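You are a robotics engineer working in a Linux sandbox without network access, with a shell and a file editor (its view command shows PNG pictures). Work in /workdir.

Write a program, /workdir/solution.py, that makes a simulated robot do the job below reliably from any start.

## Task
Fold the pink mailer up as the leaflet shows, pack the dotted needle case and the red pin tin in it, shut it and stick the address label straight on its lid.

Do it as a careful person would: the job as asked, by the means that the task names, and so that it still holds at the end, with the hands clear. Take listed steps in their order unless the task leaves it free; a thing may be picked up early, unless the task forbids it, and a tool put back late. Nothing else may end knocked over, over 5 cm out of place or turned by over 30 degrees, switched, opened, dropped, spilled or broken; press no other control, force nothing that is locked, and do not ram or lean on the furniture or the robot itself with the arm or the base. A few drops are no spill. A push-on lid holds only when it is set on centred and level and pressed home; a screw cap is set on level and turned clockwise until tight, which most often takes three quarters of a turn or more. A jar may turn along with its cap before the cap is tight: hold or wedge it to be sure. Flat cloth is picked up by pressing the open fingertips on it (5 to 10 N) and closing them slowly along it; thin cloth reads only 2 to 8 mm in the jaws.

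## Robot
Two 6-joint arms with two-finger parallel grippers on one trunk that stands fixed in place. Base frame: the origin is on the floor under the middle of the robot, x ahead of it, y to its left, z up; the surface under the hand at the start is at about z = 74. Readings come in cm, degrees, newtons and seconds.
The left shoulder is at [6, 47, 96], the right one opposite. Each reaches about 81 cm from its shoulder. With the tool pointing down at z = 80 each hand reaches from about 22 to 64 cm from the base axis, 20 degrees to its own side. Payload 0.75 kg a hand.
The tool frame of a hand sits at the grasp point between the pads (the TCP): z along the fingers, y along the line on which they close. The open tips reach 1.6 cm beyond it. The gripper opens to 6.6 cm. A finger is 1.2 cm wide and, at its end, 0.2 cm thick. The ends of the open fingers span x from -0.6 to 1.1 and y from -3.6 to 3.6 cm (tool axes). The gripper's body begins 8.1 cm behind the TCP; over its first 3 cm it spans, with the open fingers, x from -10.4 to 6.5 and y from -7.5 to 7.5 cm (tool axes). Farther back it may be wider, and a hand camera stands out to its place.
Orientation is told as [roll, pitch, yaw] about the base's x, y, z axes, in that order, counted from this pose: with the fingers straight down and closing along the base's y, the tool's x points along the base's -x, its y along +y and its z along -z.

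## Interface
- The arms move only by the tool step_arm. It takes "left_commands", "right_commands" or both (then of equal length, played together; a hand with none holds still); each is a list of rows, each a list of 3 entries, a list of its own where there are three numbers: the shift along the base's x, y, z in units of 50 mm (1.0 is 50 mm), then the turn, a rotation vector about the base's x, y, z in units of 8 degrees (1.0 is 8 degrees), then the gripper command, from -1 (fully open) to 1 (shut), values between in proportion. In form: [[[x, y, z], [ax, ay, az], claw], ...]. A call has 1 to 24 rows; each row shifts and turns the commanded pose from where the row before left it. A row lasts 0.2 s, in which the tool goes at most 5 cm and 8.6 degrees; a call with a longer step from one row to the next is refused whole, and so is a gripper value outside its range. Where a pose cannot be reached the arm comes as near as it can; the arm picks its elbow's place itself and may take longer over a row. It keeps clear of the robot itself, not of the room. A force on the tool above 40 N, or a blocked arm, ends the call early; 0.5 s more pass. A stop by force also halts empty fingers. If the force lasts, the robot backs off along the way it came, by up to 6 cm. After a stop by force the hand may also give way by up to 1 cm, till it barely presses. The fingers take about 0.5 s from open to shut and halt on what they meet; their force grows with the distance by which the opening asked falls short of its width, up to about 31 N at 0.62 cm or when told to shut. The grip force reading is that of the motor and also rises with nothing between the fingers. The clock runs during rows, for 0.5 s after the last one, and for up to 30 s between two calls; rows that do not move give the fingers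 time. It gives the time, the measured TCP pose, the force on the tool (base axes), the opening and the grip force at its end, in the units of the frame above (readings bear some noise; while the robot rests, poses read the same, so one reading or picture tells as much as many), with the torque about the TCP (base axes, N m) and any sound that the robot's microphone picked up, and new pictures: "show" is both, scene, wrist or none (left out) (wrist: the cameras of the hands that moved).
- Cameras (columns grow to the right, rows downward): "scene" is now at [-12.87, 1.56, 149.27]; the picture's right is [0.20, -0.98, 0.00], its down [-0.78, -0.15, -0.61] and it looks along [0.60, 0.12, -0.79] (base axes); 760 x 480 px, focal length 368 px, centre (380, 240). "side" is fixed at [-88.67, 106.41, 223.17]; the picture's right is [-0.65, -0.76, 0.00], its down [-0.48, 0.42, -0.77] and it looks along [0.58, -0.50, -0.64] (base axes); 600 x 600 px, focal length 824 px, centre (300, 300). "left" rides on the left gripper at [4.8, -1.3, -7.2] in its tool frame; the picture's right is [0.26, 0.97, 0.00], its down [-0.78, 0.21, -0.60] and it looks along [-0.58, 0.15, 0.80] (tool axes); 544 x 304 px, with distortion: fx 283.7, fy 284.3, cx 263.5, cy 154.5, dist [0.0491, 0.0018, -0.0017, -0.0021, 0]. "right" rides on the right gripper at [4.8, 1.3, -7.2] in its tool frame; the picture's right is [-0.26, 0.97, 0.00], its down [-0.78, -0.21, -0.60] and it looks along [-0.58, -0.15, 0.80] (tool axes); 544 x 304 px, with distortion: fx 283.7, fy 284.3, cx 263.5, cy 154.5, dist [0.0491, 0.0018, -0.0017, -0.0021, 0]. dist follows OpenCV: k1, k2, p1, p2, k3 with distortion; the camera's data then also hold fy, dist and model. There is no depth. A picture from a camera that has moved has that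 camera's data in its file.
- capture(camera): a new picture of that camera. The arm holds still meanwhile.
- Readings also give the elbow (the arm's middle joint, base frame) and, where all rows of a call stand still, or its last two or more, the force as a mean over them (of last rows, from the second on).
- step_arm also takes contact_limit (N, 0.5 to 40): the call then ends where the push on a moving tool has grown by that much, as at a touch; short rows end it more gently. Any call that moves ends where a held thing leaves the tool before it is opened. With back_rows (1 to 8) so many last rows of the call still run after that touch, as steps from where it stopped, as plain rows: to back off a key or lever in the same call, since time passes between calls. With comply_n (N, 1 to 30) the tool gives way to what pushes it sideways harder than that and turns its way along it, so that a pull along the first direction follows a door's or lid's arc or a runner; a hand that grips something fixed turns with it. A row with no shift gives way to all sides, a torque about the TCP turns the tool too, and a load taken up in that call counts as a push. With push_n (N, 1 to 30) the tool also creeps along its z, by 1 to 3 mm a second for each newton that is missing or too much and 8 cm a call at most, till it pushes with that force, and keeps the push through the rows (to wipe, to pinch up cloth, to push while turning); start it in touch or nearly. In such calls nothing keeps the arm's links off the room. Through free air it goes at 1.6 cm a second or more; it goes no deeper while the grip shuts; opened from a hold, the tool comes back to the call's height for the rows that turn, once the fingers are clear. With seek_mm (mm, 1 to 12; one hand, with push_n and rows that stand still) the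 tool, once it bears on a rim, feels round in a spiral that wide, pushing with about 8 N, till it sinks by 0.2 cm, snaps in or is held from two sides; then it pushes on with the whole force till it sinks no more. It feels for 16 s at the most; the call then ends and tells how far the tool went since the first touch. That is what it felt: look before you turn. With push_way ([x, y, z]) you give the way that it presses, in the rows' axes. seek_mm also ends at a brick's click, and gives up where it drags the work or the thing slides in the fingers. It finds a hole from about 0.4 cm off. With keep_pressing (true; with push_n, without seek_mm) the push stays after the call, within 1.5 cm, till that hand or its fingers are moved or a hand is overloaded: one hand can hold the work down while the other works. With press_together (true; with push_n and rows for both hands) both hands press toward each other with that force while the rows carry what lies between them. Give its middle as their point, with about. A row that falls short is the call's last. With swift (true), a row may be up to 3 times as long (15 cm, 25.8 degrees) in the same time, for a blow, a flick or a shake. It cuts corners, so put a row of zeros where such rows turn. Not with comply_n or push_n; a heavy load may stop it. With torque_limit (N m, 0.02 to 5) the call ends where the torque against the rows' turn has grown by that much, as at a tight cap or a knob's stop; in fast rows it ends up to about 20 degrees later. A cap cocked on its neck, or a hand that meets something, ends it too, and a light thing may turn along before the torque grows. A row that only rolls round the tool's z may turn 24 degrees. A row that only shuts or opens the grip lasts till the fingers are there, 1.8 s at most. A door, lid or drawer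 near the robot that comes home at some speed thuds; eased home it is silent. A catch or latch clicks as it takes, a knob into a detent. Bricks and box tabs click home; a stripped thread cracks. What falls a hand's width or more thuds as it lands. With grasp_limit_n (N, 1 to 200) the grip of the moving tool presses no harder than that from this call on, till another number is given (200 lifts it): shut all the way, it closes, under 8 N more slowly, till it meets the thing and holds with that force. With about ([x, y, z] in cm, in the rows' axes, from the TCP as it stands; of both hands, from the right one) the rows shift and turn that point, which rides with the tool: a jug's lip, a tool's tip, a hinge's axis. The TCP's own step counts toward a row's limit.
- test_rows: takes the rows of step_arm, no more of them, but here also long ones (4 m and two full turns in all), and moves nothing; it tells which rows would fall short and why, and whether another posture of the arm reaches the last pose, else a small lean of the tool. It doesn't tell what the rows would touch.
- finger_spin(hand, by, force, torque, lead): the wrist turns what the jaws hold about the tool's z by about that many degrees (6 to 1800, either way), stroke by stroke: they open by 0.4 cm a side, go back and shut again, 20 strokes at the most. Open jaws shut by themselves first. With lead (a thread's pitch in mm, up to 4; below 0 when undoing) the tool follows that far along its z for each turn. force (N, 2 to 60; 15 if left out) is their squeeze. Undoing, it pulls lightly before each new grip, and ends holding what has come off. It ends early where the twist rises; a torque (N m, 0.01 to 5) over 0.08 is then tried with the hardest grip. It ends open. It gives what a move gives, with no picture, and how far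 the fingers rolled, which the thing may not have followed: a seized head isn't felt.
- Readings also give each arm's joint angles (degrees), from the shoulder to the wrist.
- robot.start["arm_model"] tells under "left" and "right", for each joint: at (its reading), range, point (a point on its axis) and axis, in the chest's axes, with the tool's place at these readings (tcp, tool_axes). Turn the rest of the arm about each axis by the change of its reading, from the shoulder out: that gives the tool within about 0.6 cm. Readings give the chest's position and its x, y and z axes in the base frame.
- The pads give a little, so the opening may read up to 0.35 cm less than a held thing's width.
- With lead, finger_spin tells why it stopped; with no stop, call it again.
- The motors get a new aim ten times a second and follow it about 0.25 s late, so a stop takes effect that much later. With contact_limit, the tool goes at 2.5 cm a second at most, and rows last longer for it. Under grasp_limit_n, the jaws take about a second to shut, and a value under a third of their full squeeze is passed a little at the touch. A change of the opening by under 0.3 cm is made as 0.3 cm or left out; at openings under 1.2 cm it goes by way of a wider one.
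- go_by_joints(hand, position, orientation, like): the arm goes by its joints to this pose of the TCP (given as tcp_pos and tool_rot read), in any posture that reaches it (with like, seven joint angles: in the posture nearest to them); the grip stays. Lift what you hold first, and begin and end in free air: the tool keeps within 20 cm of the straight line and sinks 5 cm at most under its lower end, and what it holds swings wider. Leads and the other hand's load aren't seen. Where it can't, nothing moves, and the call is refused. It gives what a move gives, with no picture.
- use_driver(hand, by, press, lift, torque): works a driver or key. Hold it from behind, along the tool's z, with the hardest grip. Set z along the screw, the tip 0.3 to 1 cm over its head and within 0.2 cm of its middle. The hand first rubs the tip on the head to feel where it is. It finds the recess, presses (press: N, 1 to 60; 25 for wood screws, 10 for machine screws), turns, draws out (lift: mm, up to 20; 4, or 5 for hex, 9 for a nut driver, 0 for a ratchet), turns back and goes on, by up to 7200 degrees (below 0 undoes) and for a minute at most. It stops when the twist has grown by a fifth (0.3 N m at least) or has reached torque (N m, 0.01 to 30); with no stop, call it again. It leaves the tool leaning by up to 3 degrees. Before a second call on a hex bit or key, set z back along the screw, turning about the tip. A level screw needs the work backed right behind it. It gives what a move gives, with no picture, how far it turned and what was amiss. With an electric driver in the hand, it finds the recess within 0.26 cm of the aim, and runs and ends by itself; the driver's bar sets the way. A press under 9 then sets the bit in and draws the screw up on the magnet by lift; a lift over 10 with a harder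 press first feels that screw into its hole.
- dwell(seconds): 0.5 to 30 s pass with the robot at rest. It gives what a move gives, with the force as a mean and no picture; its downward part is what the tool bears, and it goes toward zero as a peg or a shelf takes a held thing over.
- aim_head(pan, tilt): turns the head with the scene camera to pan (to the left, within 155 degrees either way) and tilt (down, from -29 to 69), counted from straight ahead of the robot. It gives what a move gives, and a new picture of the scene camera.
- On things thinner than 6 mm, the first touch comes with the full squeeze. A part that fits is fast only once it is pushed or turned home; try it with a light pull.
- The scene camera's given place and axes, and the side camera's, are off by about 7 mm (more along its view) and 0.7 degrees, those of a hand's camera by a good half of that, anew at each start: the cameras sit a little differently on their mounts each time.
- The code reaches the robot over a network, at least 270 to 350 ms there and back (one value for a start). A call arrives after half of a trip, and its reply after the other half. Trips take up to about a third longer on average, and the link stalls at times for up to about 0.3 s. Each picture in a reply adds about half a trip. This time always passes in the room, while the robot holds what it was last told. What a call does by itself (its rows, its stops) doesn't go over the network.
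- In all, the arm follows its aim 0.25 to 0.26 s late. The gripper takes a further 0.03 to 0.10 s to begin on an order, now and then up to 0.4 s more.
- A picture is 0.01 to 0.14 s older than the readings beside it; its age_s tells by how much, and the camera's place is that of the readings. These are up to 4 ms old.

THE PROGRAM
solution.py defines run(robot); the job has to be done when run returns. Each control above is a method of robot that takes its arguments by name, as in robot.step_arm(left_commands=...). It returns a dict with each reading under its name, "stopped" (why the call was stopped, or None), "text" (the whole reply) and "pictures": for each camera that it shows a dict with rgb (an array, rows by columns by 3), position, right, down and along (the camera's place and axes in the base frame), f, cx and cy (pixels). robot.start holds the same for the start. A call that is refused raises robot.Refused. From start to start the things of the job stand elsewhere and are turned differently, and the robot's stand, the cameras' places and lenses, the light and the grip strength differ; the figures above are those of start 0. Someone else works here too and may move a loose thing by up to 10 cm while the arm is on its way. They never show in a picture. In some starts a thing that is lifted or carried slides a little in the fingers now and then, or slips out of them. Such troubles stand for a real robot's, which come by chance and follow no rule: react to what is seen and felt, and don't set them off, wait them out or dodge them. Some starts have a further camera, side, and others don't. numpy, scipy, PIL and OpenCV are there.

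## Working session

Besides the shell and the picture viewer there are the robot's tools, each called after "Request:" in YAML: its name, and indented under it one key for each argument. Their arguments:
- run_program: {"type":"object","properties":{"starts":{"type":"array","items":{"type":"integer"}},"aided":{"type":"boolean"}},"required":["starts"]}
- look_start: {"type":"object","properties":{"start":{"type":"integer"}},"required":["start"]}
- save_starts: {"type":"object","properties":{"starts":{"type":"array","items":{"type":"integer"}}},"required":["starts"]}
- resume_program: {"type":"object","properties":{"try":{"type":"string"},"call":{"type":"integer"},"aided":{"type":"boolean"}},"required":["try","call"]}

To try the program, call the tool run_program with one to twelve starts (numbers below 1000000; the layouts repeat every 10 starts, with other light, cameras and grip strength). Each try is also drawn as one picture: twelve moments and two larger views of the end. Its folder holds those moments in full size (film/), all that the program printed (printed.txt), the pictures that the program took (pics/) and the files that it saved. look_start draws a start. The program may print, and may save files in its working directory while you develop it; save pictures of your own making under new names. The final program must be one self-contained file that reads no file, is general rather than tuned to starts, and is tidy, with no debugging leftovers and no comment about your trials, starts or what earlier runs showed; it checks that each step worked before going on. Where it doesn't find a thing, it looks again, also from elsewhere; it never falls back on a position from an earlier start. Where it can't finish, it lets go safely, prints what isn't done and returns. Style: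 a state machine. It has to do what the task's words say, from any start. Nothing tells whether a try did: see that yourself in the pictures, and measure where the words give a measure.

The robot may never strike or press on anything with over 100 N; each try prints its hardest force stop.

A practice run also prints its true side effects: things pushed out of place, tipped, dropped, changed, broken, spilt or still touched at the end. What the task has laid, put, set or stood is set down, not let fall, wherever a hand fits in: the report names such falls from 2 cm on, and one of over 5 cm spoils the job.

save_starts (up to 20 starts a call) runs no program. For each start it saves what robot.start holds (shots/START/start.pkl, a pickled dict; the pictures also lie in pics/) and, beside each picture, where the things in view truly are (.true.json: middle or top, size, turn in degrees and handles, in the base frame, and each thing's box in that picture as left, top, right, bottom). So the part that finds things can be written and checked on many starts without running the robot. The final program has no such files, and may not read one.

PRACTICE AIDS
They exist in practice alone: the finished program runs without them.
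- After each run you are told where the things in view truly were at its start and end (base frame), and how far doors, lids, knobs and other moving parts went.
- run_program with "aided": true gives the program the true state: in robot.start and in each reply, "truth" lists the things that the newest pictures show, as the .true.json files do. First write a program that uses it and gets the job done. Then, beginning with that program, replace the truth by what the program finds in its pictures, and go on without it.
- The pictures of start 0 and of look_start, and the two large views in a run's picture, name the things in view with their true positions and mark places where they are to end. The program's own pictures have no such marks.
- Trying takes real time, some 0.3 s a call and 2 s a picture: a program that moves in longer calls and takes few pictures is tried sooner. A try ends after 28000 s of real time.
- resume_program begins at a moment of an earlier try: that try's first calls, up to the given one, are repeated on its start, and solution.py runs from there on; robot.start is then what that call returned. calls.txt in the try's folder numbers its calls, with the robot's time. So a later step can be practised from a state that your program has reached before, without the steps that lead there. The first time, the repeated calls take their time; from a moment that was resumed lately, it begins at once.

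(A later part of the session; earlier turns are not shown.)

```bash
cd /workdir; ls -R runs | head -80; cat runs/002_start2/calls.txt; grep -v "^right_\|^chest\|^head\|elbow\|torque\|gripper_f" runs/002_start2/printed.txt | cut -c1-1500 | head -120
```

```text
runs:
002_start2

runs/002_start2:
calls.txt
film
film.png
pics
printed.txt
solution.py

runs/002_start2/film:
00_0s.png
01_4s.png
02_4s.png
03_9s.png
04_9s.png
05_14s.png
06_14s.png
07_17s.png
08_17s.png
09_21s.png
10_21s.png
11_26s.png

runs/002_start2/pics:
000_left.json
000_left.png
000_right.json
000_right.png
000_scene.json
000_scene.png
000_side.json
000_side.png
002_scene.json
002_scene.png
003_left.json
003_left.png
004_left.json
004_left.png
006_left.json
006_left.png
007_left.json
007_left.png
008_left.json
008_left.png
010_left.json
010_left.png
010_scene.json
010_scene.png
011_left.json
011_left.png
011_right.json
011_right.png
011_scene.json
011_scene.png
012_right.json
012_right.png
013_right.json
013_right.png
1 2.4 s step_arm
2 3.8 s aim_head
3 7.5 s step_arm
4 9.0 s step_arm
5 10.2 s step_arm
6 12.7 s step_arm
7 14.5 s step_arm
8 17.4 s step_arm
9 21.0 s step_arm
10 23.1 s step_arm
11 25.8 s step_arm
['Refused', '__class__', '__delattr__', '__dict__', '__dir__', '__doc__', '__eq__', '__firstlineno__', '__format__', '__ge__', '__getattr__', '__getattribute__', '__getstate__', '__gt__', '__hash__', '__init__', '__init_subclass__', '__le__', '__lt__', '__module__', '__ne__', '__new__', '__reduce__', '__reduce_ex__', '__repr__', '__setattr__', '__sizeof__', '__static_attributes__', '__str__', '__subclasshook__', '__weakref__', '_answer', '_n', 'start']
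{'left': ([32, 35, 100], [0, 0, 0]), 'right': ([32, -35, 100], [0, 0, 0])}
t: 2.4
left_tcp_pos: [32.0, 34.88, 100.27]
left_tool_rot: [0.0, 0.0, -0.1]
left_force: [2.0, -0.7, 0.9]
left_gripper_width: 6.59
left_joint angles: [25.0, -12.4, 0.0, 114.6, 0.0, 77.9, 24.8]
left joints allow a turn about the tool's z of: [200.0, -150.0]
right joints allow a turn about the tool's z of: [150.0, -200.0]
t: 3.8
left_tcp_pos: [31.95, 34.9, 100.23]
left_tool_rot: [0.1, 0.1, -0.1]
left_force: [2.1, -0.8, 0.0]
left_gripper_width: 6.59
left_joint angles: [25.0, -12.4, 0.0, 114.7, 0.0, 77.9, 24.8]
[{"name": "pink mailer", "centre": [34.0, 1.7, 75.0], "size": [16.6, 10.3, 0.3], "yaw": -86.0, "tilt": 0, "foot_top_z": [74.9, 75.2]}, {"name": "dotted needle case", "centre": [49.6, 26.1, 75.7], "size": [8.0, 5.2, 1.6], "yaw": 117.0, "tilt": 0, "foot_top_z": [74.9, 76.5]}, {"name": "pink mailer inside", "top": [34.4, 1.7, 75.2], "size": [12.2, 7.6], "yaw": -86.0}, {"name": "red pin tin", "centre": [35.7, 30.5, 75.7], "size": [5.0, 5.0, 1.6], "yaw": 91.0, "tilt": 0, "foot_top_z": [74.9, 76.5]}, {"name": "address label", "centre": [36.1, -26.8, 82.4], "size": [6.0, 7.5, 0.0], "yaw": -92.0, "tilt": 0, "foot_top_z": [82.4, 82.5]}, {"name": "label feeder", "centre": [40.6, -27.0, 78.6], "size": [12.0, 11.8, 7.5], "yaw": -92.0, "tilt": 0, "foot_top_z": [74.9, 82.4]}, {"name": "pink mailer left inner wall", "centre": [32.7, 18.8, 75.0], "handles": [[32.6, 20.8, 75.0]], "moves": "turns", "axis": [1.0, 0.07, 0.0], "pivot": [32.9, 16.2, 75.0], "now": -0.0, "shut_open": [90.0, 0.0]}, {"name": "pink mailer left wall top", "centre": [33.0, 15.9, 75.0], "moves": "turns", "axis": [1.0, 0.07, 0.0], "pivot": [33.0, 15.5, 75.0], "now": -0.0, "shut_open": [90.0, 0.0]}, {"name": "pink mailer right inner wall", "centre":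 [35.3, -15.4, 75.0], "handles": [[35.4, -17.4, 75.0]], "moves": "turns", "axis": [-1.0, -0.07, 0.0], "pivot": [35.1, -12.8, 75.0], "now": -0.0, "shut_open": [90.0, 0.0]}, {"name": "pink mailer left outer wall", "centre": [33.2, 12.8, 75.0], "moves": "turns", "axis": [1.0, 0.07, 
{'left': ([48, 0, 98], [0, -25, 0])}
t: 7.5
left_tcp_pos: [47.63, 0.83, 97.16]
left_tool_rot: [1.2, -23.9, -0.6]
left_force: [-1.4, 1.3, -0.3]
left_gripper_width: 6.59
left_joint angles: [54.2, 58.0, 0.0, 15.5, -19.8, 92.7, 50.4]
left hand out of reach, approached as far as the arm can: row 13 (row 13: the arm is stretched; short by 0.7 cm and 0.0 degrees)
left joints allow a turn about the tool's z of: [220.0, -120.0]
{'left': ([57, 5, 98], [0, -25, 0])}
t: 9.0
left_tcp_pos: [50.04, 2.26, 97.95]
left_tool_rot: [0.0, -25.1, 0.1]
left_force: [-1.0, 1.0, -0.1]
left_gripper_width: 6.59
left_joint angles: [51.5, 58.6, 0.0, 12.9, -19.4, 92.1, 48.0]
left hand out of reach, approached as far as the arm can: row 2 (row 2: the arm is stretched; short by 2.6 cm and 0.0 degrees)
left joints allow a turn about the tool's z of: [220.0, -120.0]
{'left': ([57, -7, 98], [0, -25, 0])}
t: 10.2
left_tcp_pos: [49.88, 2.23, 97.5]
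left_tool_rot: [0.5, -24.6, -0.2]
left_force: [-0.3, 1.0, 0.2]
left_gripper_width: 6.59
left_joint angles: [51.6, 59.1, 0.0, 12.6, -19.3, 92.7, 47.9]
left hand out of reach, approached as far as the arm can: row 1 (row 1: the arm is stretched; short by 3.0 cm and 0.0 degrees)
left joints allow a turn about the tool's z of: [220.0, -120.0]
{'left': ([54, 5, 88], [0, -25, 0])}
t: 12.7
left_tcp_pos: [46.5, 14.27, 86.77]
left_tool_rot: [0.9, -23.8, -0.5]
left_force: [2.9, -3.1, 0.2]
left_gripper_width: 6.59
left_joint angles: [45.5, 29.2, 0.0, 89.0, -23.7, 47.6, 59.1]
left joints allow a turn about the tool's z of: [230.0, -110.0]
{'left': ([54, -7, 88], [0, -25, 0])}
t: 14.5
left_tcp_pos: [46.41, 2.47, 87.82]
left_tool_rot: [0.4, -24.8, -0.6]
left_force: [-2.8, 4.5, -0.4]
left_gripper_width: 6.59
left_joint angles: [54.3, 45.9, 0.0, 57.0, -22.3, 64.0, 61.3]
left joints allow a turn about the tool's z of: [230.0, -110.0]
{'left': ([34, 0, 95], [0, 35, 0])}
t: 17.4
left_tcp_pos: [27.08, 9.07, 94.14]
left_tool_rot: [1.4, 35.1, 1.2]
left_force: [3.5, -3.5, -0.2]
left_gripper_width: 6.59
left_joint angles: [49.5, 32.5, 0.0, 72.1, 25.8, 99.4, 49.0]
left joints allow a turn about the tool's z of: [220.0, -120.0]
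{'left': ([32, 35, 100], [0, 0, 0]), 'right': ([28, -25, 88], [0, 0, 0])}
t: 21.0
left_tcp_pos: [24.82, 44.03, 100.7]
left_tool_rot: [-0.7, 0.4, 0.3]
left_force: [1.6, -0.1, 0.8]
left_gripper_width: 6.59
left_joint angles: [8.2, -31.4, 0.0, 129.2, 0.7, 82.6, 8.3]
left joints allow a turn about the tool's z of: [180.0, -160.0]
right joints allow a turn about the tool's z of: [130.0, -220.0]
{'right': ([26, -25, 88], [0, -25, 0])}
t: 23.1
left_tcp_pos: [24.8, 44.1, 100.68]
left_tool_rot: [-0.7, 0.3, 0.1]
left_force: [1.2, 0.2, 0.6]
left_gripper_width: 6.59
left_joint angles: [8.0, -31.6, 0.0, 129.3, 0.7, 82.5, 8.0]
right joints allow a turn about the tool's z of: [80.0, -260.0]
{'right': ([36, -25, 92], [0, 25, 0])}
t: 25.8
left_tcp_pos: [24.77, 44.11, 100.66]
left_tool_rot: [-0.7, 0.3, 0.1]
left_force: [1.1, -0.4, 0.3]
left_gripper_width: 6.59
left_joint angles: [8.0, -31.6, 0.0, 129.4, 0.7, 82.5, 8.0]
right joints allow a turn about the tool's z of: [140.0, -200.0]
```

View /workdir/runs/002_start2/film.png

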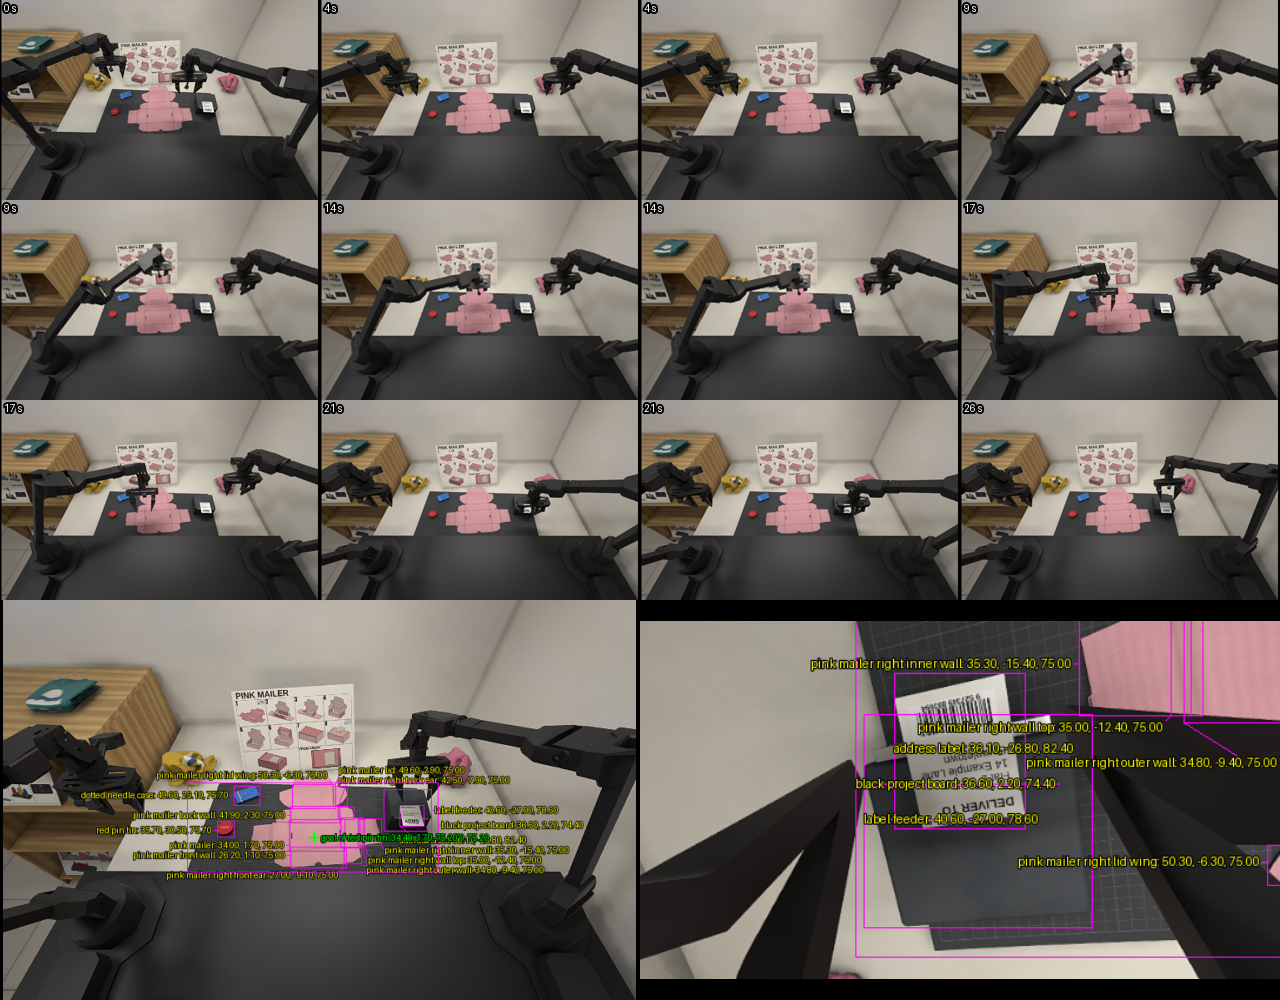

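```bash
cd /workdir; python3 -c "
from PIL import Image
p='runs/002_start2/pics/'
W=Image.new('RGB',(1088+544,608*2))
for i,n in enumerate(['004_left','008_left']):
    W.paste(Image.open(p+n+'.png').rotate(180).resize((1088,608),Image.LANCZOS),(0,608*i))
for i,n in enumerate(['007_left','010_left','011_right','012_right']):
    W.paste(Image.open(p+n+'.png').rotate(180),(1088,304*i))
W.save('tmp/a.png')
Image.open(p+'002_scene.png').crop((250,80,560,330)).resize((1550,1250),Image.LANCZOS).save('tmp/b.png')
"
```

```text
(no output)
```

View /workdir/tmp/a.png

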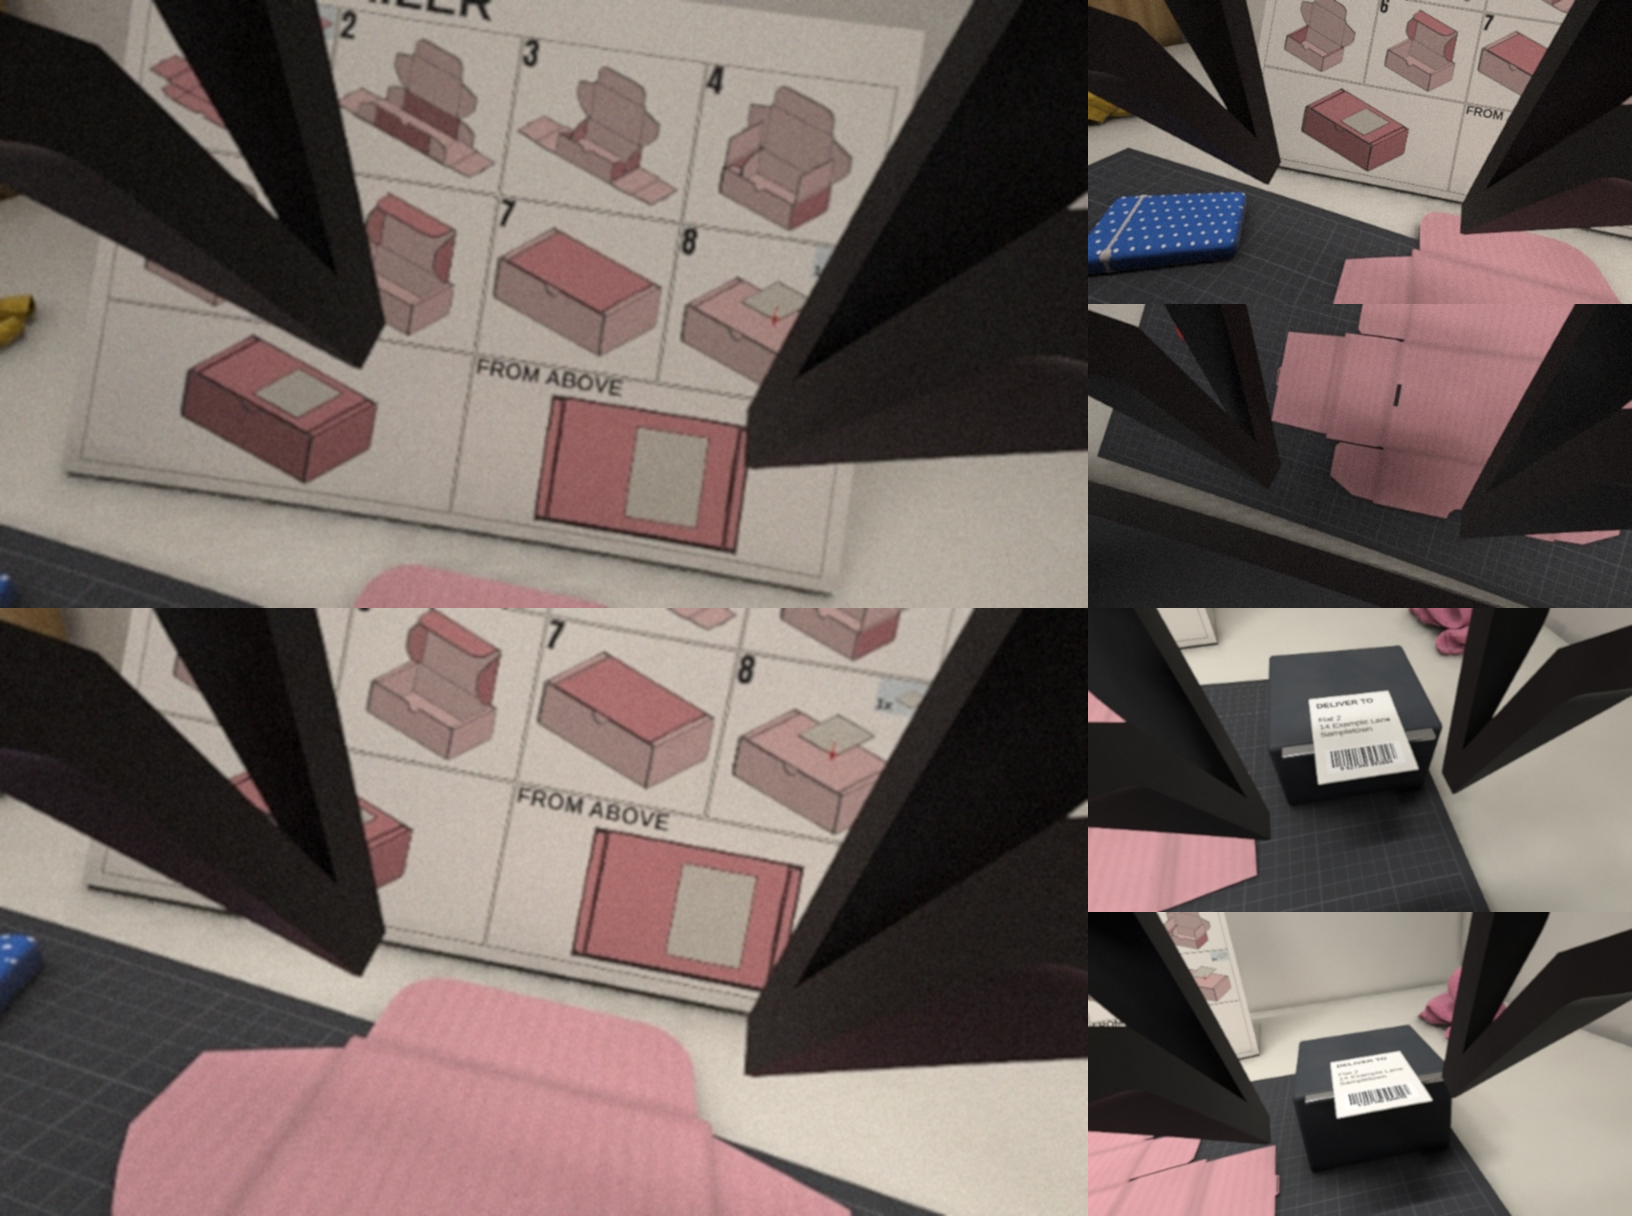

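View /workdir/tmp/b.png

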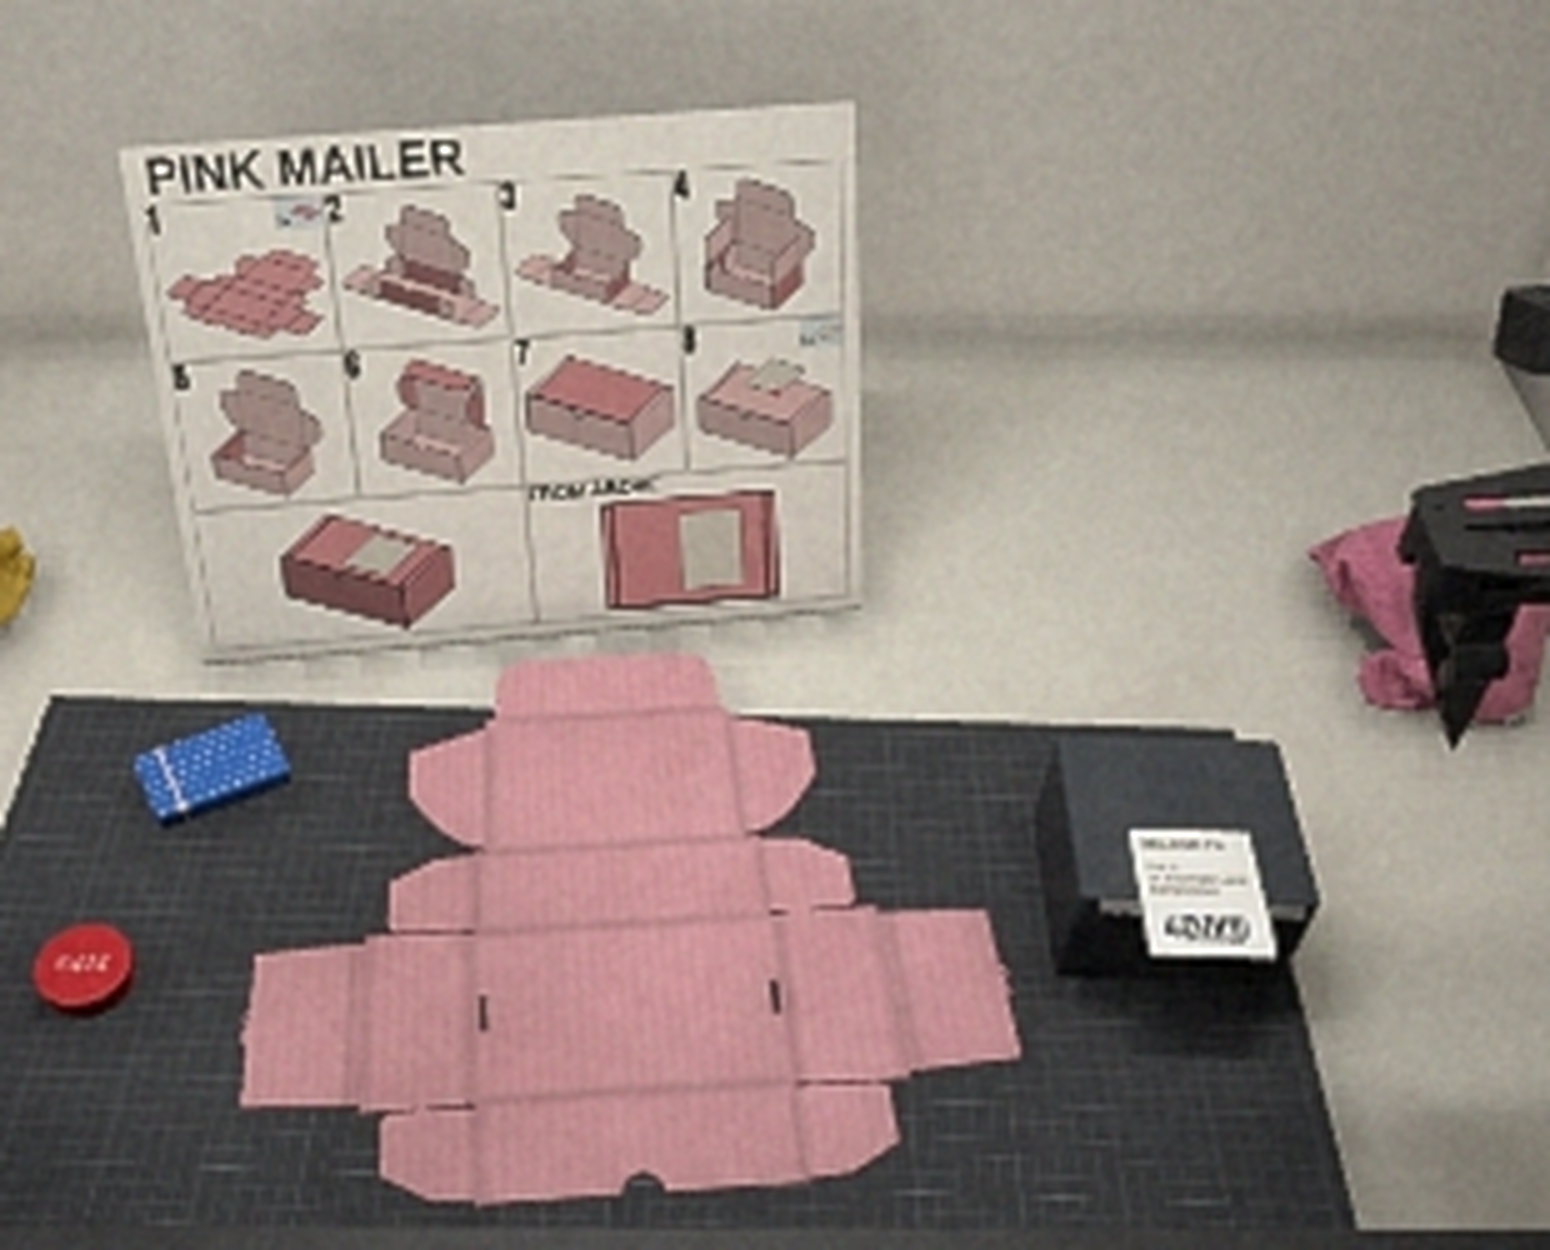

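```bash
cd /workdir; mkdir -p dev; cat > dev/lib0.py <<'EOF'
import numpy as np, time, pickle, json
from scipy.spatial.transform import Rotation as Rot
np.set_printoptions(precision=2,suppress=True,linewidth=200)
R0=np.diag([-1.,1,-1])
HANDS=('left','right')
TIP=1.6
def V(*a): return np.array(a,float)
def unit(v): v=np.asarray(v,float); return v/np.linalg.norm(v)
def rpy2R(r): return Rot.from_euler('xyz',r,degrees=True).as_matrix()@R0
def R2rpy(R): return Rot.from_matrix(R@R0.T).as_euler('xyz',degrees=True)
def rot(axis,deg): return Rot.from_rotvec(unit(axis)*np.radians(deg)).as_matrix()
def rvec(R): return np.degrees(Rot.from_matrix(R).as_rotvec())
def aim(z,x):
    z=unit(z); x=np.asarray(x,float); x=unit(x-z*(x@z)); return np.column_stack([x,np.cross(z,x),z])
LOG=[]
class A:
    def __init__(s,robot):
        s.r=robot; s.last=robot.start; s.n=0
        s.cmd={h:s.meas(h) for h in HANDS}
        s.g={h:(1 if s.last[h+'_gripper_width']<1 else -1) for h in HANDS}
        s.T={}; s.take(s.last)
    def meas(s,h): return np.array(s.last[h+'_tcp_pos'],float),rpy2R(s.last[h+'_tool_rot'])
    def tip(s,h): p,R=s.meas(h); return p+TIP*R[:,2]
    def ctip(s,h): p,R=s.cmd[h]; return p+TIP*R[:,2]
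    def F(s,h): return np.array(s.last[h+'_force'])
    def take(s,r):
        s.last=r
        for t in r.get('truth') or []: s.T[t['name']]=t
        LOG.append({k:(v if k!='pictures' else {c:{a:b for a,b in p.items() if a!='rgb'} for c,p in v.items()}) for k,v in r.items()})
        for l in r['text'].split('\n'):
            if l.split(':')[0] in r or 'joints allow' in l: continue
            print('   !',l)
        return r
    def path(s,step=2.0,turn=6,wait=0,kw={},**T):
        """T[hand]=list of (tip,R[,grip]); equal lengths"""
        rows={h:[] for h in T}; poses={h:[] for h in T}
        cur={h:s.cmd[h] for h in T}; g=dict(s.g)
        for i in range(len(next(iter(T.values())))):
            n=1; tg={}
            for h in T:
                w=T[h][i]; R=cur[h][1] if w[1] is None else w[1]
                t0=cur[h][0]+TIP*cur[h][1][:,2]
                t=t0 if w[0] is None else np.asarray(w[0],float)
                tg[h]=(t0,t,cur[h][1],rvec(R@cur[h][1].T),w[2] if len(w)>2 else g[h],g[h])
                n=max(n,int(np.ceil(np.linalg.norm(t-t0)/step-1e-6)),int(np.ceil(np.linalg.norm(tg[h][3])/turn-1e-6)))
            for h in T:
                t0,t,Ra,w,g1,g0=tg[h]
                for k in range(1,n+1):
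                    R=Rot.from_rotvec(np.radians(w*k/n)).as_matrix()@Ra
                    p=t0+(t-t0)*k/n-TIP*R[:,2]
                    rows[h].append([((p-cur[h][0])/5).tolist(),(w/n/8).tolist(),float(g1)])
                    cur[h]=(p,R); poses[h].append(cur[h])
                g[h]=g1
        for h in T:
            for k in range(wait): rows[h].append([[0,0,0],[0,0,0],float(g[h])]); poses[h].append(cur[h])
        N=len(next(iter(rows.values())))
        for i in range(0,N,24):
            k=dict(kw)
            if i+24<N: k.pop('show',None)
            r=s.take(s.r.step_arm(**{h+'_commands':rows[h][i:i+24] for h in T},**k))
            s.n+=1
            for h in T:
                s.cmd[h]=poses[h][min(N,i+24)-1]; s.g[h]=rows[h][min(N,i+24)-1][2]
            if r['stopped'] or 'out of reach' in r['text']:
                print('   stopped',r['stopped'])
                for h in T: s.cmd[h]=s.meas(h)
                return False
        return True
    def go(s,h,tip=None,R=None,g=None,step=2.0,turn=6,wait=0,**kw):
        return s.path(step=step,turn=turn,wait=wait,kw=kw,**{h:[(tip,R,s.g[h] if g is None else g)]})
    def by(s,h,d,**kw): return s.go(h,s.ctip(h)+np.asarray(d,float),**kw)
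    def say(s,h,msg=''):
        print(f"{msg} t{s.last['t']} {h} cmd{s.ctip(h)} tip{s.tip(h)} d{s.tip(h)-s.ctip(h)} dR{rvec(s.meas(h)[1]@s.cmd[h][1].T)} F{s.F(h)} w{s.last[h+'_gripper_width']}")
    def cap(s,c='scene'): return s.take(s.r.capture(camera=c))
    def state(s,msg=''):
        m=s.T['pink mailer']
        now={t['name'] for t in s.last.get('truth') or []}
        ab=lambda n:''.join(w[0] for w in n.split()[2:]).upper()
        print(msg,'M',m['centre'],m['yaw'],m['tilt'],' '.join(f"{ab(n)}={t['now']:.0f}" for n,t in sorted(s.T.items()) if 'now' in t and n in now))
    def frame(s):
        m=s.T['pink mailer']; c=V(*m['centre']); c[2]=74.9; y=np.radians(m['yaw'])
        return c,V(np.cos(y),np.sin(y),0),V(-np.sin(y),np.cos(y),0)
Z=V(0,0,1)
def run(robot):
    try: main(A(robot))
    finally: pickle.dump(LOG,open('log.pkl','wb'))
EOF
cat > dev/e1.py <<'EOF'
def main(a):
    c,u,v=a.frame()
    a.path(left=[(V(32,35,100),R0)],right=[(V(32,-35,100),R0)],step=3)
    a.take(a.r.aim_head(pan=0,tilt=55))
    for t in a.T.values(): print(t)
    # pictures of the blank from above
    Rl=rpy2R([0,35,0])
    for p in [(26,8,95),(34,8,95),(26,-2,92),(36,4,90)]:
        a.go('left',V(*p),Rl,g=1,show='wrist',step=3); a.say('left')
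    # look at the right hand
    a.path(left=[(V(30,16,98),rpy2R([0,0,0])@np.eye(3),-1)],right=[(V(32,-12,92),R0,1)],step=3)
    a.go('left',V(32,10,88),aim([0,-0.7,-0.7],[0,0.7,-0.7]),show='both'); a.say('left'); a.say('right')
    a.go('right',None,rpy2R([0,0,90]),show='both'); a.cap('left')
    a.go('right',None,None,g=-1,wait=3); a.cap('left')
    a.go('right',None,R0,g=-1,wait=3); a.cap('left')
    a.path(left=[(V(30,25,98),R0,1)],right=[(V(32,-12,92),R0,1)],step=3)
    # stiffness
    a.go('right',c+4*u+3*Z,R0); a.say('right')
    for k in range(16):
        a.by('right',[0,0,-0.4],wait=2); a.say('right')
    a.state()
    for k in range(6):
        a.by('right',[0,0,0.4],wait=2); a.say('right')
    for k in range(6):
        a.by('right',[0,-0.5,0],wait=2); a.say('right'); a.state()
    a.cap(); a.state()
EOF
cat dev/lib0.py dev/e1.py > solution.py
```

```text
(no output)
```

Request:
run_program:
  starts: [2]
  aided: true

```text
start 2: the program ran to its end; ended at 83 s after 45 calls; force stops 0; side effects: none; picture: runs/003_start2/film.png
truly, at the start (base frame, cm): pink mailer middle [34.0, 1.7, 75.0], turned -86.0 degrees; dotted needle case middle [49.6, 26.1, 75.7], turned 117.0 degrees; pink mailer inside top [34.4, 1.7, 75.2], turned -86.0 degrees; red pin tin middle [35.7, 30.5, 75.7], turned 91.0 degrees; address label middle [36.1, -26.8, 82.4], turned -92.0 degrees; pink mailer right wall top middle [35.0, -12.4, 75.0], turned to -0.0 degrees (shut 90.0, open 0.0); pink mailer right outer wall middle [34.8, -9.4, 75.0], turned to 0.0 degrees (shut 90.0, open 0.0); pink mailer right inner wall middle [35.3, -15.4, 75.0], turned to -0.0 degrees (shut 90.0, open 0.0); pink mailer right front ear middle [27.0, -9.1, 75.0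], turned to -0.0 degrees (shut 90.0, open 0.0); pink mailer right back ear middle [42.5, -7.9, 75.0], turned to 0.0 degrees (shut 90.0, open 0.0); label feeder middle [40.6, -27.0, 78.6], turned -92.0 degrees; pink mailer left inner wall middle [32.7, 18.8, 75.0], turned to -0.0 degrees (shut 90.0, open 0.0); pink mailer front wall middle [26.2, 1.1, 75.0], turned to 0.0 degrees (shut 90.0, open 0.0); pink mailer left back ear middle [41.0, 12.5, 75.0], turned to 0.0 degrees (shut 90.0, open 0.0); black project board middle [36.6, 2.2, 74.4], turned -92.0 degrees; pink mailer left wall top middle [33.0, 15.9, 75.0], turned to -0.0 degrees (shut 90.0, open 0.0)
truly, at the end (base frame, cm): pink mailer middle [34.0, 1.6, 75.0], turned -85.0 degrees; dotted needle case middle [49.6, 26.2, 75.7], turned 117.0 degrees; pink mailer inside top [34.4, 1.7, 75.2], turned -85.0 degrees; red pin tin middle [35.7, 30.5, 75.7], turned 91.0 degrees; address label middle [36.1, -26.8, 82.4], turned -92.0 degrees; pink mailer right outer wall middle [34.9, -9.4, 75.1], turned to 0.2 degrees (shut 90.0, open 0.0); pink mailer right wall top middle [35.2, -12.5, 75.1], turned to 0.0 degrees (shut 90.0, open 0.0); pink mailer right front ear middle [27.1, -9.2, 75.1], turned to 0.0 degrees (shut 90.0, open 0.0); black project board middle [36.6, 2.2, 74.4], turned -92.0 degrees; pink mailer right back ear middle [42.6, -7.9, 75.1], turned to 0.0 degrees (shut 90.0, open 0.0); pink mailer front wall middle [26.2, 1.0, 75.1], turned to 0.1 degrees (shut 90.0, open 0.0); pink mailer right inner wall middle [35.4, -15.5, 75.1], turned to -0.0 degrees (shut 90.0, open 0.0); pink mailer back wall middle [41.9, 2.3, 75.0], turned to 0.0 degrees (shut 90.0, open 0.0); pink mailer right lid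 wing middle [50.4, -6.3, 75.0], turned to 0.0 degrees (shut 90.0, open 0.0); pink mailer lid middle [49.6, 2.9, 75.0], turned to -0.0 degrees (shut 90.0, open 0.0); pink mailer left outer wall middle [33.2, 12.7, 75.0], turned to 0.0 degrees (shut 90.0, open 0.0)
truly, parts that move: pink mailer right wall top turns from 90 (shut) to 0 (open) degrees: -0 at the start, -0 to -0 on the way, 0 at the end; pink mailer right outer wall turns from 90 (shut) to 0 (open) degrees: 0 at the start, 0 to 0.2 on the way, 0.2 at the end; pink mailer right inner wall turns from 90 (shut) to 0 (open) degrees: -0 at the start, -0 to -0 on the way, -0 at the end; pink mailer right front ear turns from 90 (shut) to 0 (open) degrees: -0 at the start, -0 to -0 on the way, 0 at the end; pink mailer right back ear turns from 90 (shut) to 0 (open) degrees: 0 at the start, 0 to 0 on the way, 0 at the end; pink mailer left inner wall turns from 90 (shut) to 0 (open) degrees: -0 at the start, -0 to -0 on the way, -0 at the end; pink mailer front wall turns from 90 (shut) to 0 (open) degrees: 0 at the start, 0 to 0.1 on the way, 0.1 at the end; pink mailer left back ear turns from 90 (shut) to 0 (open) degrees: 0 at the start, 0 to 0 on the way, 0 at the end
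md[34.28 -2.29 72.3 ] tip[34.25 -2.26 75.51] d[-0.03  0.03  3.21] dR[ 0.5 -0.2  0.4] F[-3.1 -6.2  6.9] w0.0
 t62.8 right cmd[34.28 -2.29 71.9 ] tip[34.26 -2.25 75.5 ] d[-0.02  0.04  3.6 ] dR[ 0.5 -0.2  0.5] F[-5.5 -8.9 14.9] w0.0
 t64.3 right cmd[34.28 -2.29 71.5 ] tip[34.28 -2.23 75.49] d[-0.    0.06  3.99] dR[ 0.5 -0.3  0.5] F[ -6.4 -11.1  18. ] w0.0
 M [34.1, 1.8, 75.0] -86.0 0 BW=0 FW=0 LFE=0 LOW=0 L=-0 RBE=0 RFE=0 RIW=-0 ROW=0 RWT=0
 t65.8 right cmd[34.28 -2.29 71.9 ] tip[34.28 -2.2  75.5 ] d[-0.    0.09  3.6 ] dR[ 0.6 -0.3  0.6] F[ -6.1 -10.7  15.2] w0.0
 t67.3 right cmd[34.28 -2.29 72.3 ] tip[34.29 -2.2  75.51] d[0.01 0.09 3.21] dR[ 0.6 -0.3  0.6] F[-3.6 -5.5 11.4] w0.0
 t68.8 right cmd[34.28 -2.29 72.7 ] tip[34.29 -2.2  75.52] d[0.01 0.09 2.82] dR[ 0.6 -0.3  0.6] F[-0.8 -1.6  7.5] w0.0
 t70.2 right cmd[34.28 -2.29 73.1 ] tip[34.28 -2.22 75.54] d[-0.    0.07  2.44] dR[ 0.5 -0.3  0.5] F[-0.3 -0.5  1.5] w0.0
 t71.7 right cmd[34.28 -2.29 73.5 ] tip[34.21 -2.38 75.55] d[-0.07 -0.09  2.05] dR[0.2 0.  0.4] F[ 1.5  1.4 -0.9] w0.0
 t73.3 right cmd[34.28 -2.29 73.9 ] tip[34.19 -2.42 75.55] d[-0.09 -0.13  1.65] dR[0.1 0.  0.4] F[ 0.8  1.4 -2. ] w0.0
 t74.7 right cmd[34.28 -2.79 73.9 ] tip[33.93 -2.83 75.53] d[-0.35 -0.04  1.63] dR[-0.1  0.1  0.4] F[3.2 4.8 0.2] w0.0
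 M [34.1, 1.8, 75.0] -86.0 0 BW=0 FW=0 LFE=0 LOW=0 L=-0 RBE=0 RFE=0 RIW=-0 ROW=0 RWT=0
 t76.2 right cmd[34.28 -3.29 73.9 ] tip[33.83 -3.21 75.53] d[-0.45  0.08  1.63] dR[-0.1  0.1  0.6] F[2.6 4.2 0.3] w0.0
 M [34.1, 1.8, 75.0] -86.0 0 BW=0 FW=0 LOW=0 L=-0 RBE=0 RFE=0 RIW=-0 RLW=0 ROW=0 RWT=0
 t77.8 right cmd[34.28 -3.79 73.9 ] tip[33.84 -3.72 75.51] d[-0.43  0.07  1.61] dR[-0.1  0.2  0.6] F[ 2.4  5.  -0.7] w0.0
 M [34.1, 1.8, 75.0] -86.0 0 BW=0 FW=0 LOW=0 L=-0 RBE=0 RFE=0 RIW=-0 RLW=0 ROW=0 RWT=0
 t79.3 right cmd[34.28 -4.29 73.9 ] tip[33.9  -4.22 75.53] d[-0.37  0.07  1.63] dR[-0.1  0.2  0.6] F[ 1.4  4.5 -1.1] w0.0
 M [34.1, 1.7, 75.0] -86.0 0 BW=0 FW=0 LOW=0 L=-0 RBE=0 RFE=0 RIW=-0 RLW=0 ROW=0 RWT=0
 t80.8 right cmd[34.28 -4.79 73.9 ] tip[33.94 -4.8  75.5 ] d[-0.33 -0.01  1.6 ] dR[-0.1  0.2  0.5] F[ 1.8  3.8 -1. ] w0.0
 M [34.1, 1.7, 75.0] -85.0 0 BW=0 FW=0 LOW=0 L=-0 RBE=0 RFE=0 RIW=-0 RLW=0 ROW=0 RWT=0
 t82.2 right cmd[34.28 -5.29 73.9 ] tip[33.86 -5.32 75.5 ] d[-0.41 -0.03  1.6 ] dR[-0.1  0.2  0.5] F[ 2.8  3.8 -2. ] w0.0
 M [34.0, 1.6, 75.0] -85.0 0 BW=0 FW=0 LOW=0 L=-0 RBE=0 RFE=0 RIW=-0 RLW=0 ROW=0 RWT=0
 M [34.0, 1.6, 75.0] -85.0 0 BW=0 FW=0 LOW=0 L=-0 RBE=0 RFE=0 RIW=-0 RLW=0 ROW=0 RWT=0
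```

```bash
cd /workdir; ls runs/003_start2 runs/003_start2/pics | grep -v json | tr '\n' ' '; grep -v "^{" runs/003_start2/printed.txt | head -32; python3 -c "
import pickle
L=pickle.load(open('runs/003_start2/log.pkl','rb'))
T={}
for r in L[:9]:
    for t in r.get('truth') or []: T[t['name']]=t
import numpy as np
m=T['pink mailer']; y=np.radians(m['yaw']); u=np.array([np.cos(y),np.sin(y),0]); v=np.array([-np.sin(y),np.cos(y),0]); c=np.array(m['centre'])
f=lambda p:np.round([(np.array(p)-c)@u,(np.array(p)-c)@v],2).tolist()
for n,t in sorted(T.items()):
    if 'pivot' in t: print(n,'c',f(t['centre']),'piv',f(t['pivot']),[f(h) for h in t.get('handles',[])],t['shut_open'])
"
```

```text
runs/003_start2: calls.txt film film.png log.pkl pics printed.txt solution.py  runs/003_start2/pics: 000_left.png 000_right.png 000_scene.png 000_side.png 002_scene.png 003_left.png 004_left.png 005_left.png 007_left.png 009_left.png 009_scene.png 010_right.png 010_scene.png 011_left.png 013_left.png 016_left.png 055_scene.png  t7.0 left cmd[26.  8. 95.] tip[26.08  8.15 95.16] d[0.08 0.15 0.16] dR[ 0.42 -0.8   0.22] F[-1.8  2.4 -0.4] w0.0
 t8.6 left cmd[34.  8. 95.] tip[34.06  8.07 95.23] d[0.06 0.07 0.23] dR[ 0.25 -0.5   0.73] F[-4.4  3.8 -2.3] w0.0
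 t10.7 left cmd[26. -2. 92.] tip[25.86 -1.96 92.12] d[-0.14  0.04  0.12] dR[ 0.58 -0.7   0.  ] F[-3.3  3.9 -0.4] w0.0
   stopped None
 t12.4 left cmd[32.    1.53 90.85] tip[32.    1.53 90.85] d[0. 0. 0.] dR[0. 0. 0.] F[-1.1  1.2  0.5] w0.0
 t19.6 left cmd[32. 10. 88.] tip[31.66 10.31 88.3 ] d[-0.34  0.31  0.3 ] dR[ 0.5   0.14 -0.24] F[-0.5  0.7  0.8] w6.59
 t19.6 right cmd[ 32. -12.  92.] tip[ 31.98 -12.15  92.17] d[-0.02 -0.15  0.17] dR[ 0.1 -0.1  0.2] F[-1.8 -2.4 -0.5] w0.0
 t39.7 right cmd[34.28 -2.29 77.9 ] tip[33.9  -2.8  77.75] d[-0.38 -0.51 -0.15] dR[-0.4  0.4 -0.2] F[-1.5 -2.4  0.8] w0.0
 t41.2 right cmd[34.28 -2.29 77.5 ] tip[34.01 -2.59 77.51] d[-0.26 -0.3   0.01] dR[-0.2  0.2 -0.2] F[-1.1 -1.5  0.5] w0.0
 t42.8 right cmd[34.28 -2.29 77.1 ] tip[34.04 -2.55 77.19] d[-0.23 -0.26  0.09] dR[-0.2  0.2 -0.2] F[-2.3 -3.1  0.9] w0.0
 t44.3 right cmd[34.28 -2.29 76.7 ] tip[34.08 -2.47 76.92] d[-0.2  -0.18  0.22] dR[ 0.1  0.1 -0.2] F[-1.   0.   1.1] w0.0
 t45.8 right cmd[34.28 -2.29 76.3 ] tip[34.1  -2.46 76.51] d[-0.18 -0.17  0.21] dR[ 0.1  0.1 -0.2] F[-0.2 -0.8  1.8] w0.0
 t47.2 right cmd[34.28 -2.29 75.9 ] tip[34.09 -2.46 76.1 ] d[-0.19 -0.17  0.2 ] dR[ 0.1  0.1 -0.2] F[-0.6 -0.5  1.5] w0.0
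 t48.7 right cmd[34.28 -2.29 75.5 ] tip[34.16 -2.37 75.76] d[-0.12 -0.08  0.26] dR[ 0.2 -0.  -0.2] F[-0.1  0.1  1.5] w0.0
 t50.2 right cmd[34.28 -2.29 75.1 ] tip[34.13 -2.44 75.49] d[-0.15 -0.15  0.39] dR[ 0.1 -0.  -0.2] F[-1.3 -2.6  7.1] w0.0
 t51.7 right cmd[34.28 -2.29 74.7 ] tip[34.15 -2.41 75.47] d[-0.13 -0.12  0.77] dR[ 0.1 -0.  -0.1] F[-3.3 -5.4 11.5] w0.0
 t53.2 right cmd[34.28 -2.29 74.3 ] tip[34.16 -2.38 75.45] d[-0.12 -0.09  1.15] dR[ 0.2 -0.1  0. ] F[-4.5 -6.5 19.8] w0.0
 t54.6 right cmd[34.28 -2.29 73.9 ] tip[34.17 -2.37 75.47] d[-0.11 -0.08  1.57] dR[ 0.3 -0.1  0.1] F[ -6.1 -10.2  24.7] w0.0
 t56.1 right cmd[34.28 -2.29 73.5 ] tip[34.2  -2.35 75.46] d[-0.08 -0.06  1.96] dR[ 0.3 -0.2  0.2] F[ -9.5 -15.6  28.9] w0.0
 t57.7 right cmd[34.28 -2.29 73.1 ] tip[34.21 -2.33 75.45] d[-0.07 -0.04  2.35] dR[ 0.4 -0.2  0.3] F[-11.2 -16.8  32.4] w0.0
 t59.6 right cmd[34.28 -2.29 72.7 ] tip[34.22 -2.3  75.57] d[-0.06 -0.01  2.87] dR[ 0.4 -0.2  0.4] F[-0.9 -0.8  1.3] w0.0
 t61.3 right cmd[34.28 -2.29 72.3 ] tip[34.25 -2.26 75.51] d[-0.03  0.03  3.21] dR[ 0.5 -0.2  0.4] F[-3.1 -6.2  6.9] w0.0
 t62.8 right cmd[34.28 -2.29 71.9 ] tip[34.26 -2.25 75.5 ] d[-0.02  0.04  3.6 ] dR[ 0.5 -0.2  0.5] F[-5.5 -8.9 14.9] w0.0
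 t64.3 right cmd[34.28 -2.29 71.5 ] tip[34.28 -2.23 75.49] d[-0.    0.06  3.99] dR[ 0.5 -0.3  0.5] F[ -6.4 -11.1  18. ] w0.0
 M [34.1, 1.8, 75.0] -86.0 0 BW=0 FW=0 LFE=0 LOW=0 L=-0 RBE=0 RFE=0 RIW=-0 ROW=0 RWT=0
 t65.8 right cmd[34.28 -2.29 71.9 ] tip[34.28 -2.2  75.5 ] d[-0.    0.09  3.6 ] dR[ 0.6 -0.3  0.6] F[ -6.1 -10.7  15.2] w0.0
 t67.3 right cmd[34.28 -2.29 72.3 ] tip[34.29 -2.2  75.51] d[0.01 0.09 3.21] dR[ 0.6 -0.3  0.6] F[-3.6 -5.5 11.4] w0.0
 t68.8 right cmd[34.28 -2.29 72.7 ] tip[34.29 -2.2  75.52] d[0.01 0.09 2.82] dR[ 0.6 -0.3  0.6] F[-0.8 -1.6  7.5] w0.0
 t70.2 right cmd[34.28 -2.29 73.1 ] tip[34.28 -2.22 75.54] d[-0.    0.07  2.44] dR[ 0.5 -0.3  0.5] F[-0.3 -0.5  1.5] w0.0
 t71.7 right cmd[34.28 -2.29 73.5 ] tip[34.21 -2.38 75.55] d[-0.07 -0.09  2.05] dR[0.2 0.  0.4] F[ 1.5  1.4 -0.9] w0.0
 t73.3 right cmd[34.28 -2.29 73.9 ] tip[34.19 -2.42 75.55] d[-0.09 -0.13  1.65] dR[0.1 0.  0.4] F[ 0.8  1.4 -2. ] w0.0
 t74.7 right cmd[34.28 -2.79 73.9 ] tip[33.93 -2.83 75.53] d[-0.35 -0.04  1.63] dR[-0.1  0.1  0.4] F[3.2 4.8 0.2] w0.0
pink mailer back wall c [-0.05, 7.92] piv [-0.04, 5.12] [] [90.0, 0.0]
pink mailer front wall c [0.05, -7.82] piv [0.04, -5.12] [] [90.0, 0.0]
pink mailer left back ear c [-10.29, 7.74] piv [-8.06, 7.98] [[-12.02, 7.36]] [90.0, 0.0]
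pink mailer left front ear c [-10.17, -7.81] piv [-7.97, -7.96] [[-11.94, -7.38]] [90.0, 0.0]
pink mailer left inner wall c [-17.15, -0.1] piv [-14.54, -0.09] [[-19.15, -0.06]] [90.0, 0.0]
pink mailer left lid wing c [-9.23, 15.68] piv [-7.24, 15.44] [[-11.06, 16.71]] [90.0, 0.0]
pink mailer left outer wall c [-11.13, -0.02] piv [-8.32, -0.02] [] [90.0, 0.0]
pink mailer left wall top c [-14.24, -0.01] piv [-13.84, -0.03] [] [90.0, 0.0]
pink mailer lid c [-0.11, 15.65] piv [-0.06, 10.63] [] [90.0, 0.0]
pink mailer right back ear c [10.17, 7.81] piv [7.97, 7.96] [[11.94, 7.38]] [90.0, 0.0]
pink mailer right front ear c [10.29, -7.74] piv [7.96, -7.97] [[11.92, -7.35]] [90.0, 0.0]
pink mailer right inner wall c [17.15, 0.1] piv [14.54, 0.09] [[19.15, 0.06]] [90.0, 0.0]
pink mailer right outer wall c [11.13, 0.02] piv [8.32, 0.02] [] [90.0, 0.0]
pink mailer right wall top c [14.14, 0.01] piv [13.84, 0.03] [] [90.0, 0.0]
```

```bash
cd /workdir; python3 -c "
import pickle
L=pickle.load(open('runs/003_start2/log.pkl','rb'))
for r in L:
    if abs(r['t']-59.6)<.01 or abs(r['t']-12.4)<.01: print([l for l in r['text'].split('\n') if not l.startswith('left_') ], [k for k in r])
from PIL import Image
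p='runs/003_start2/pics/'
W=Image.new('RGB',(544*3,304*3))
for i,n in enumerate(['003_left','004_left','005_left','007_left','009_left','011_left','013_left','016_left','010_right']):
    W.paste(Image.open(p+n+'.png').rotate(180),(544*(i%3),304*(i//3)))
W.save('tmp/a.png')
"
```

```text
['t: 12.4', 'left hand out of reach, approached as far as the arm can: row 3 (row 3: the arm is stretched; short by 2.1 cm and 0.0 degrees)', 'right_tcp_pos: [31.94, -34.92, 101.77]', 'right_tool_rot: [0.2, 0.4, -0.1]', 'right_force: [2.2, 0.5, 1.0]', 'right_wrist_torque: [0.01, -0.07, -0.03]', 'right_gripper_width: 6.59', 'right_gripper_force: 0.1', 'right_joint angles: [24.7, -12.9, 0.0, 112.1, 0.4, 81.1, 24.7]', 'right_elbow: [5.2, -47.41, 126.59]', "left joints allow a turn about the tool's z of: [240.0, -110.0]", 'chest position: [-0.01, 0.01, 96.0]', 'chest axes: [[1.0, 0.0, 0.0], [0.0, 1.0, 0.0], [0.0, 0.0, 1.0]]', 'head pan, tilt: [-0.1, 54.9]'] ['stopped', 'text', 't', 'left_tcp_pos', 'left_tool_rot', 'left_force', 'left_wrist_torque', 'left_gripper_width', 'left_gripper_force', 'left_joint angles', 'left_elbow', 'left hand out of reach, approached as far as the arm can', 'right_tcp_pos', 'right_tool_rot', 'right_force', 'right_wrist_torque', 'right_gripper_width', 'right_gripper_force', 'right_joint angles', 'right_elbow', "left joints allow a turn about the tool's z of", 'chest position', 'chest axes', 'head pan, tilt', 'truth', 'pictures']Traceback (most recent call last):
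  File "<string>", line 5, in <module>
    if abs(r['t']-59.6)<.01 or abs(r['t']-12.4)<.01: print([l for l in r['text'].split('\n') if not l.startswith('left_') ], [k for k in r])
           ~^^^^^
KeyError: 't'
```

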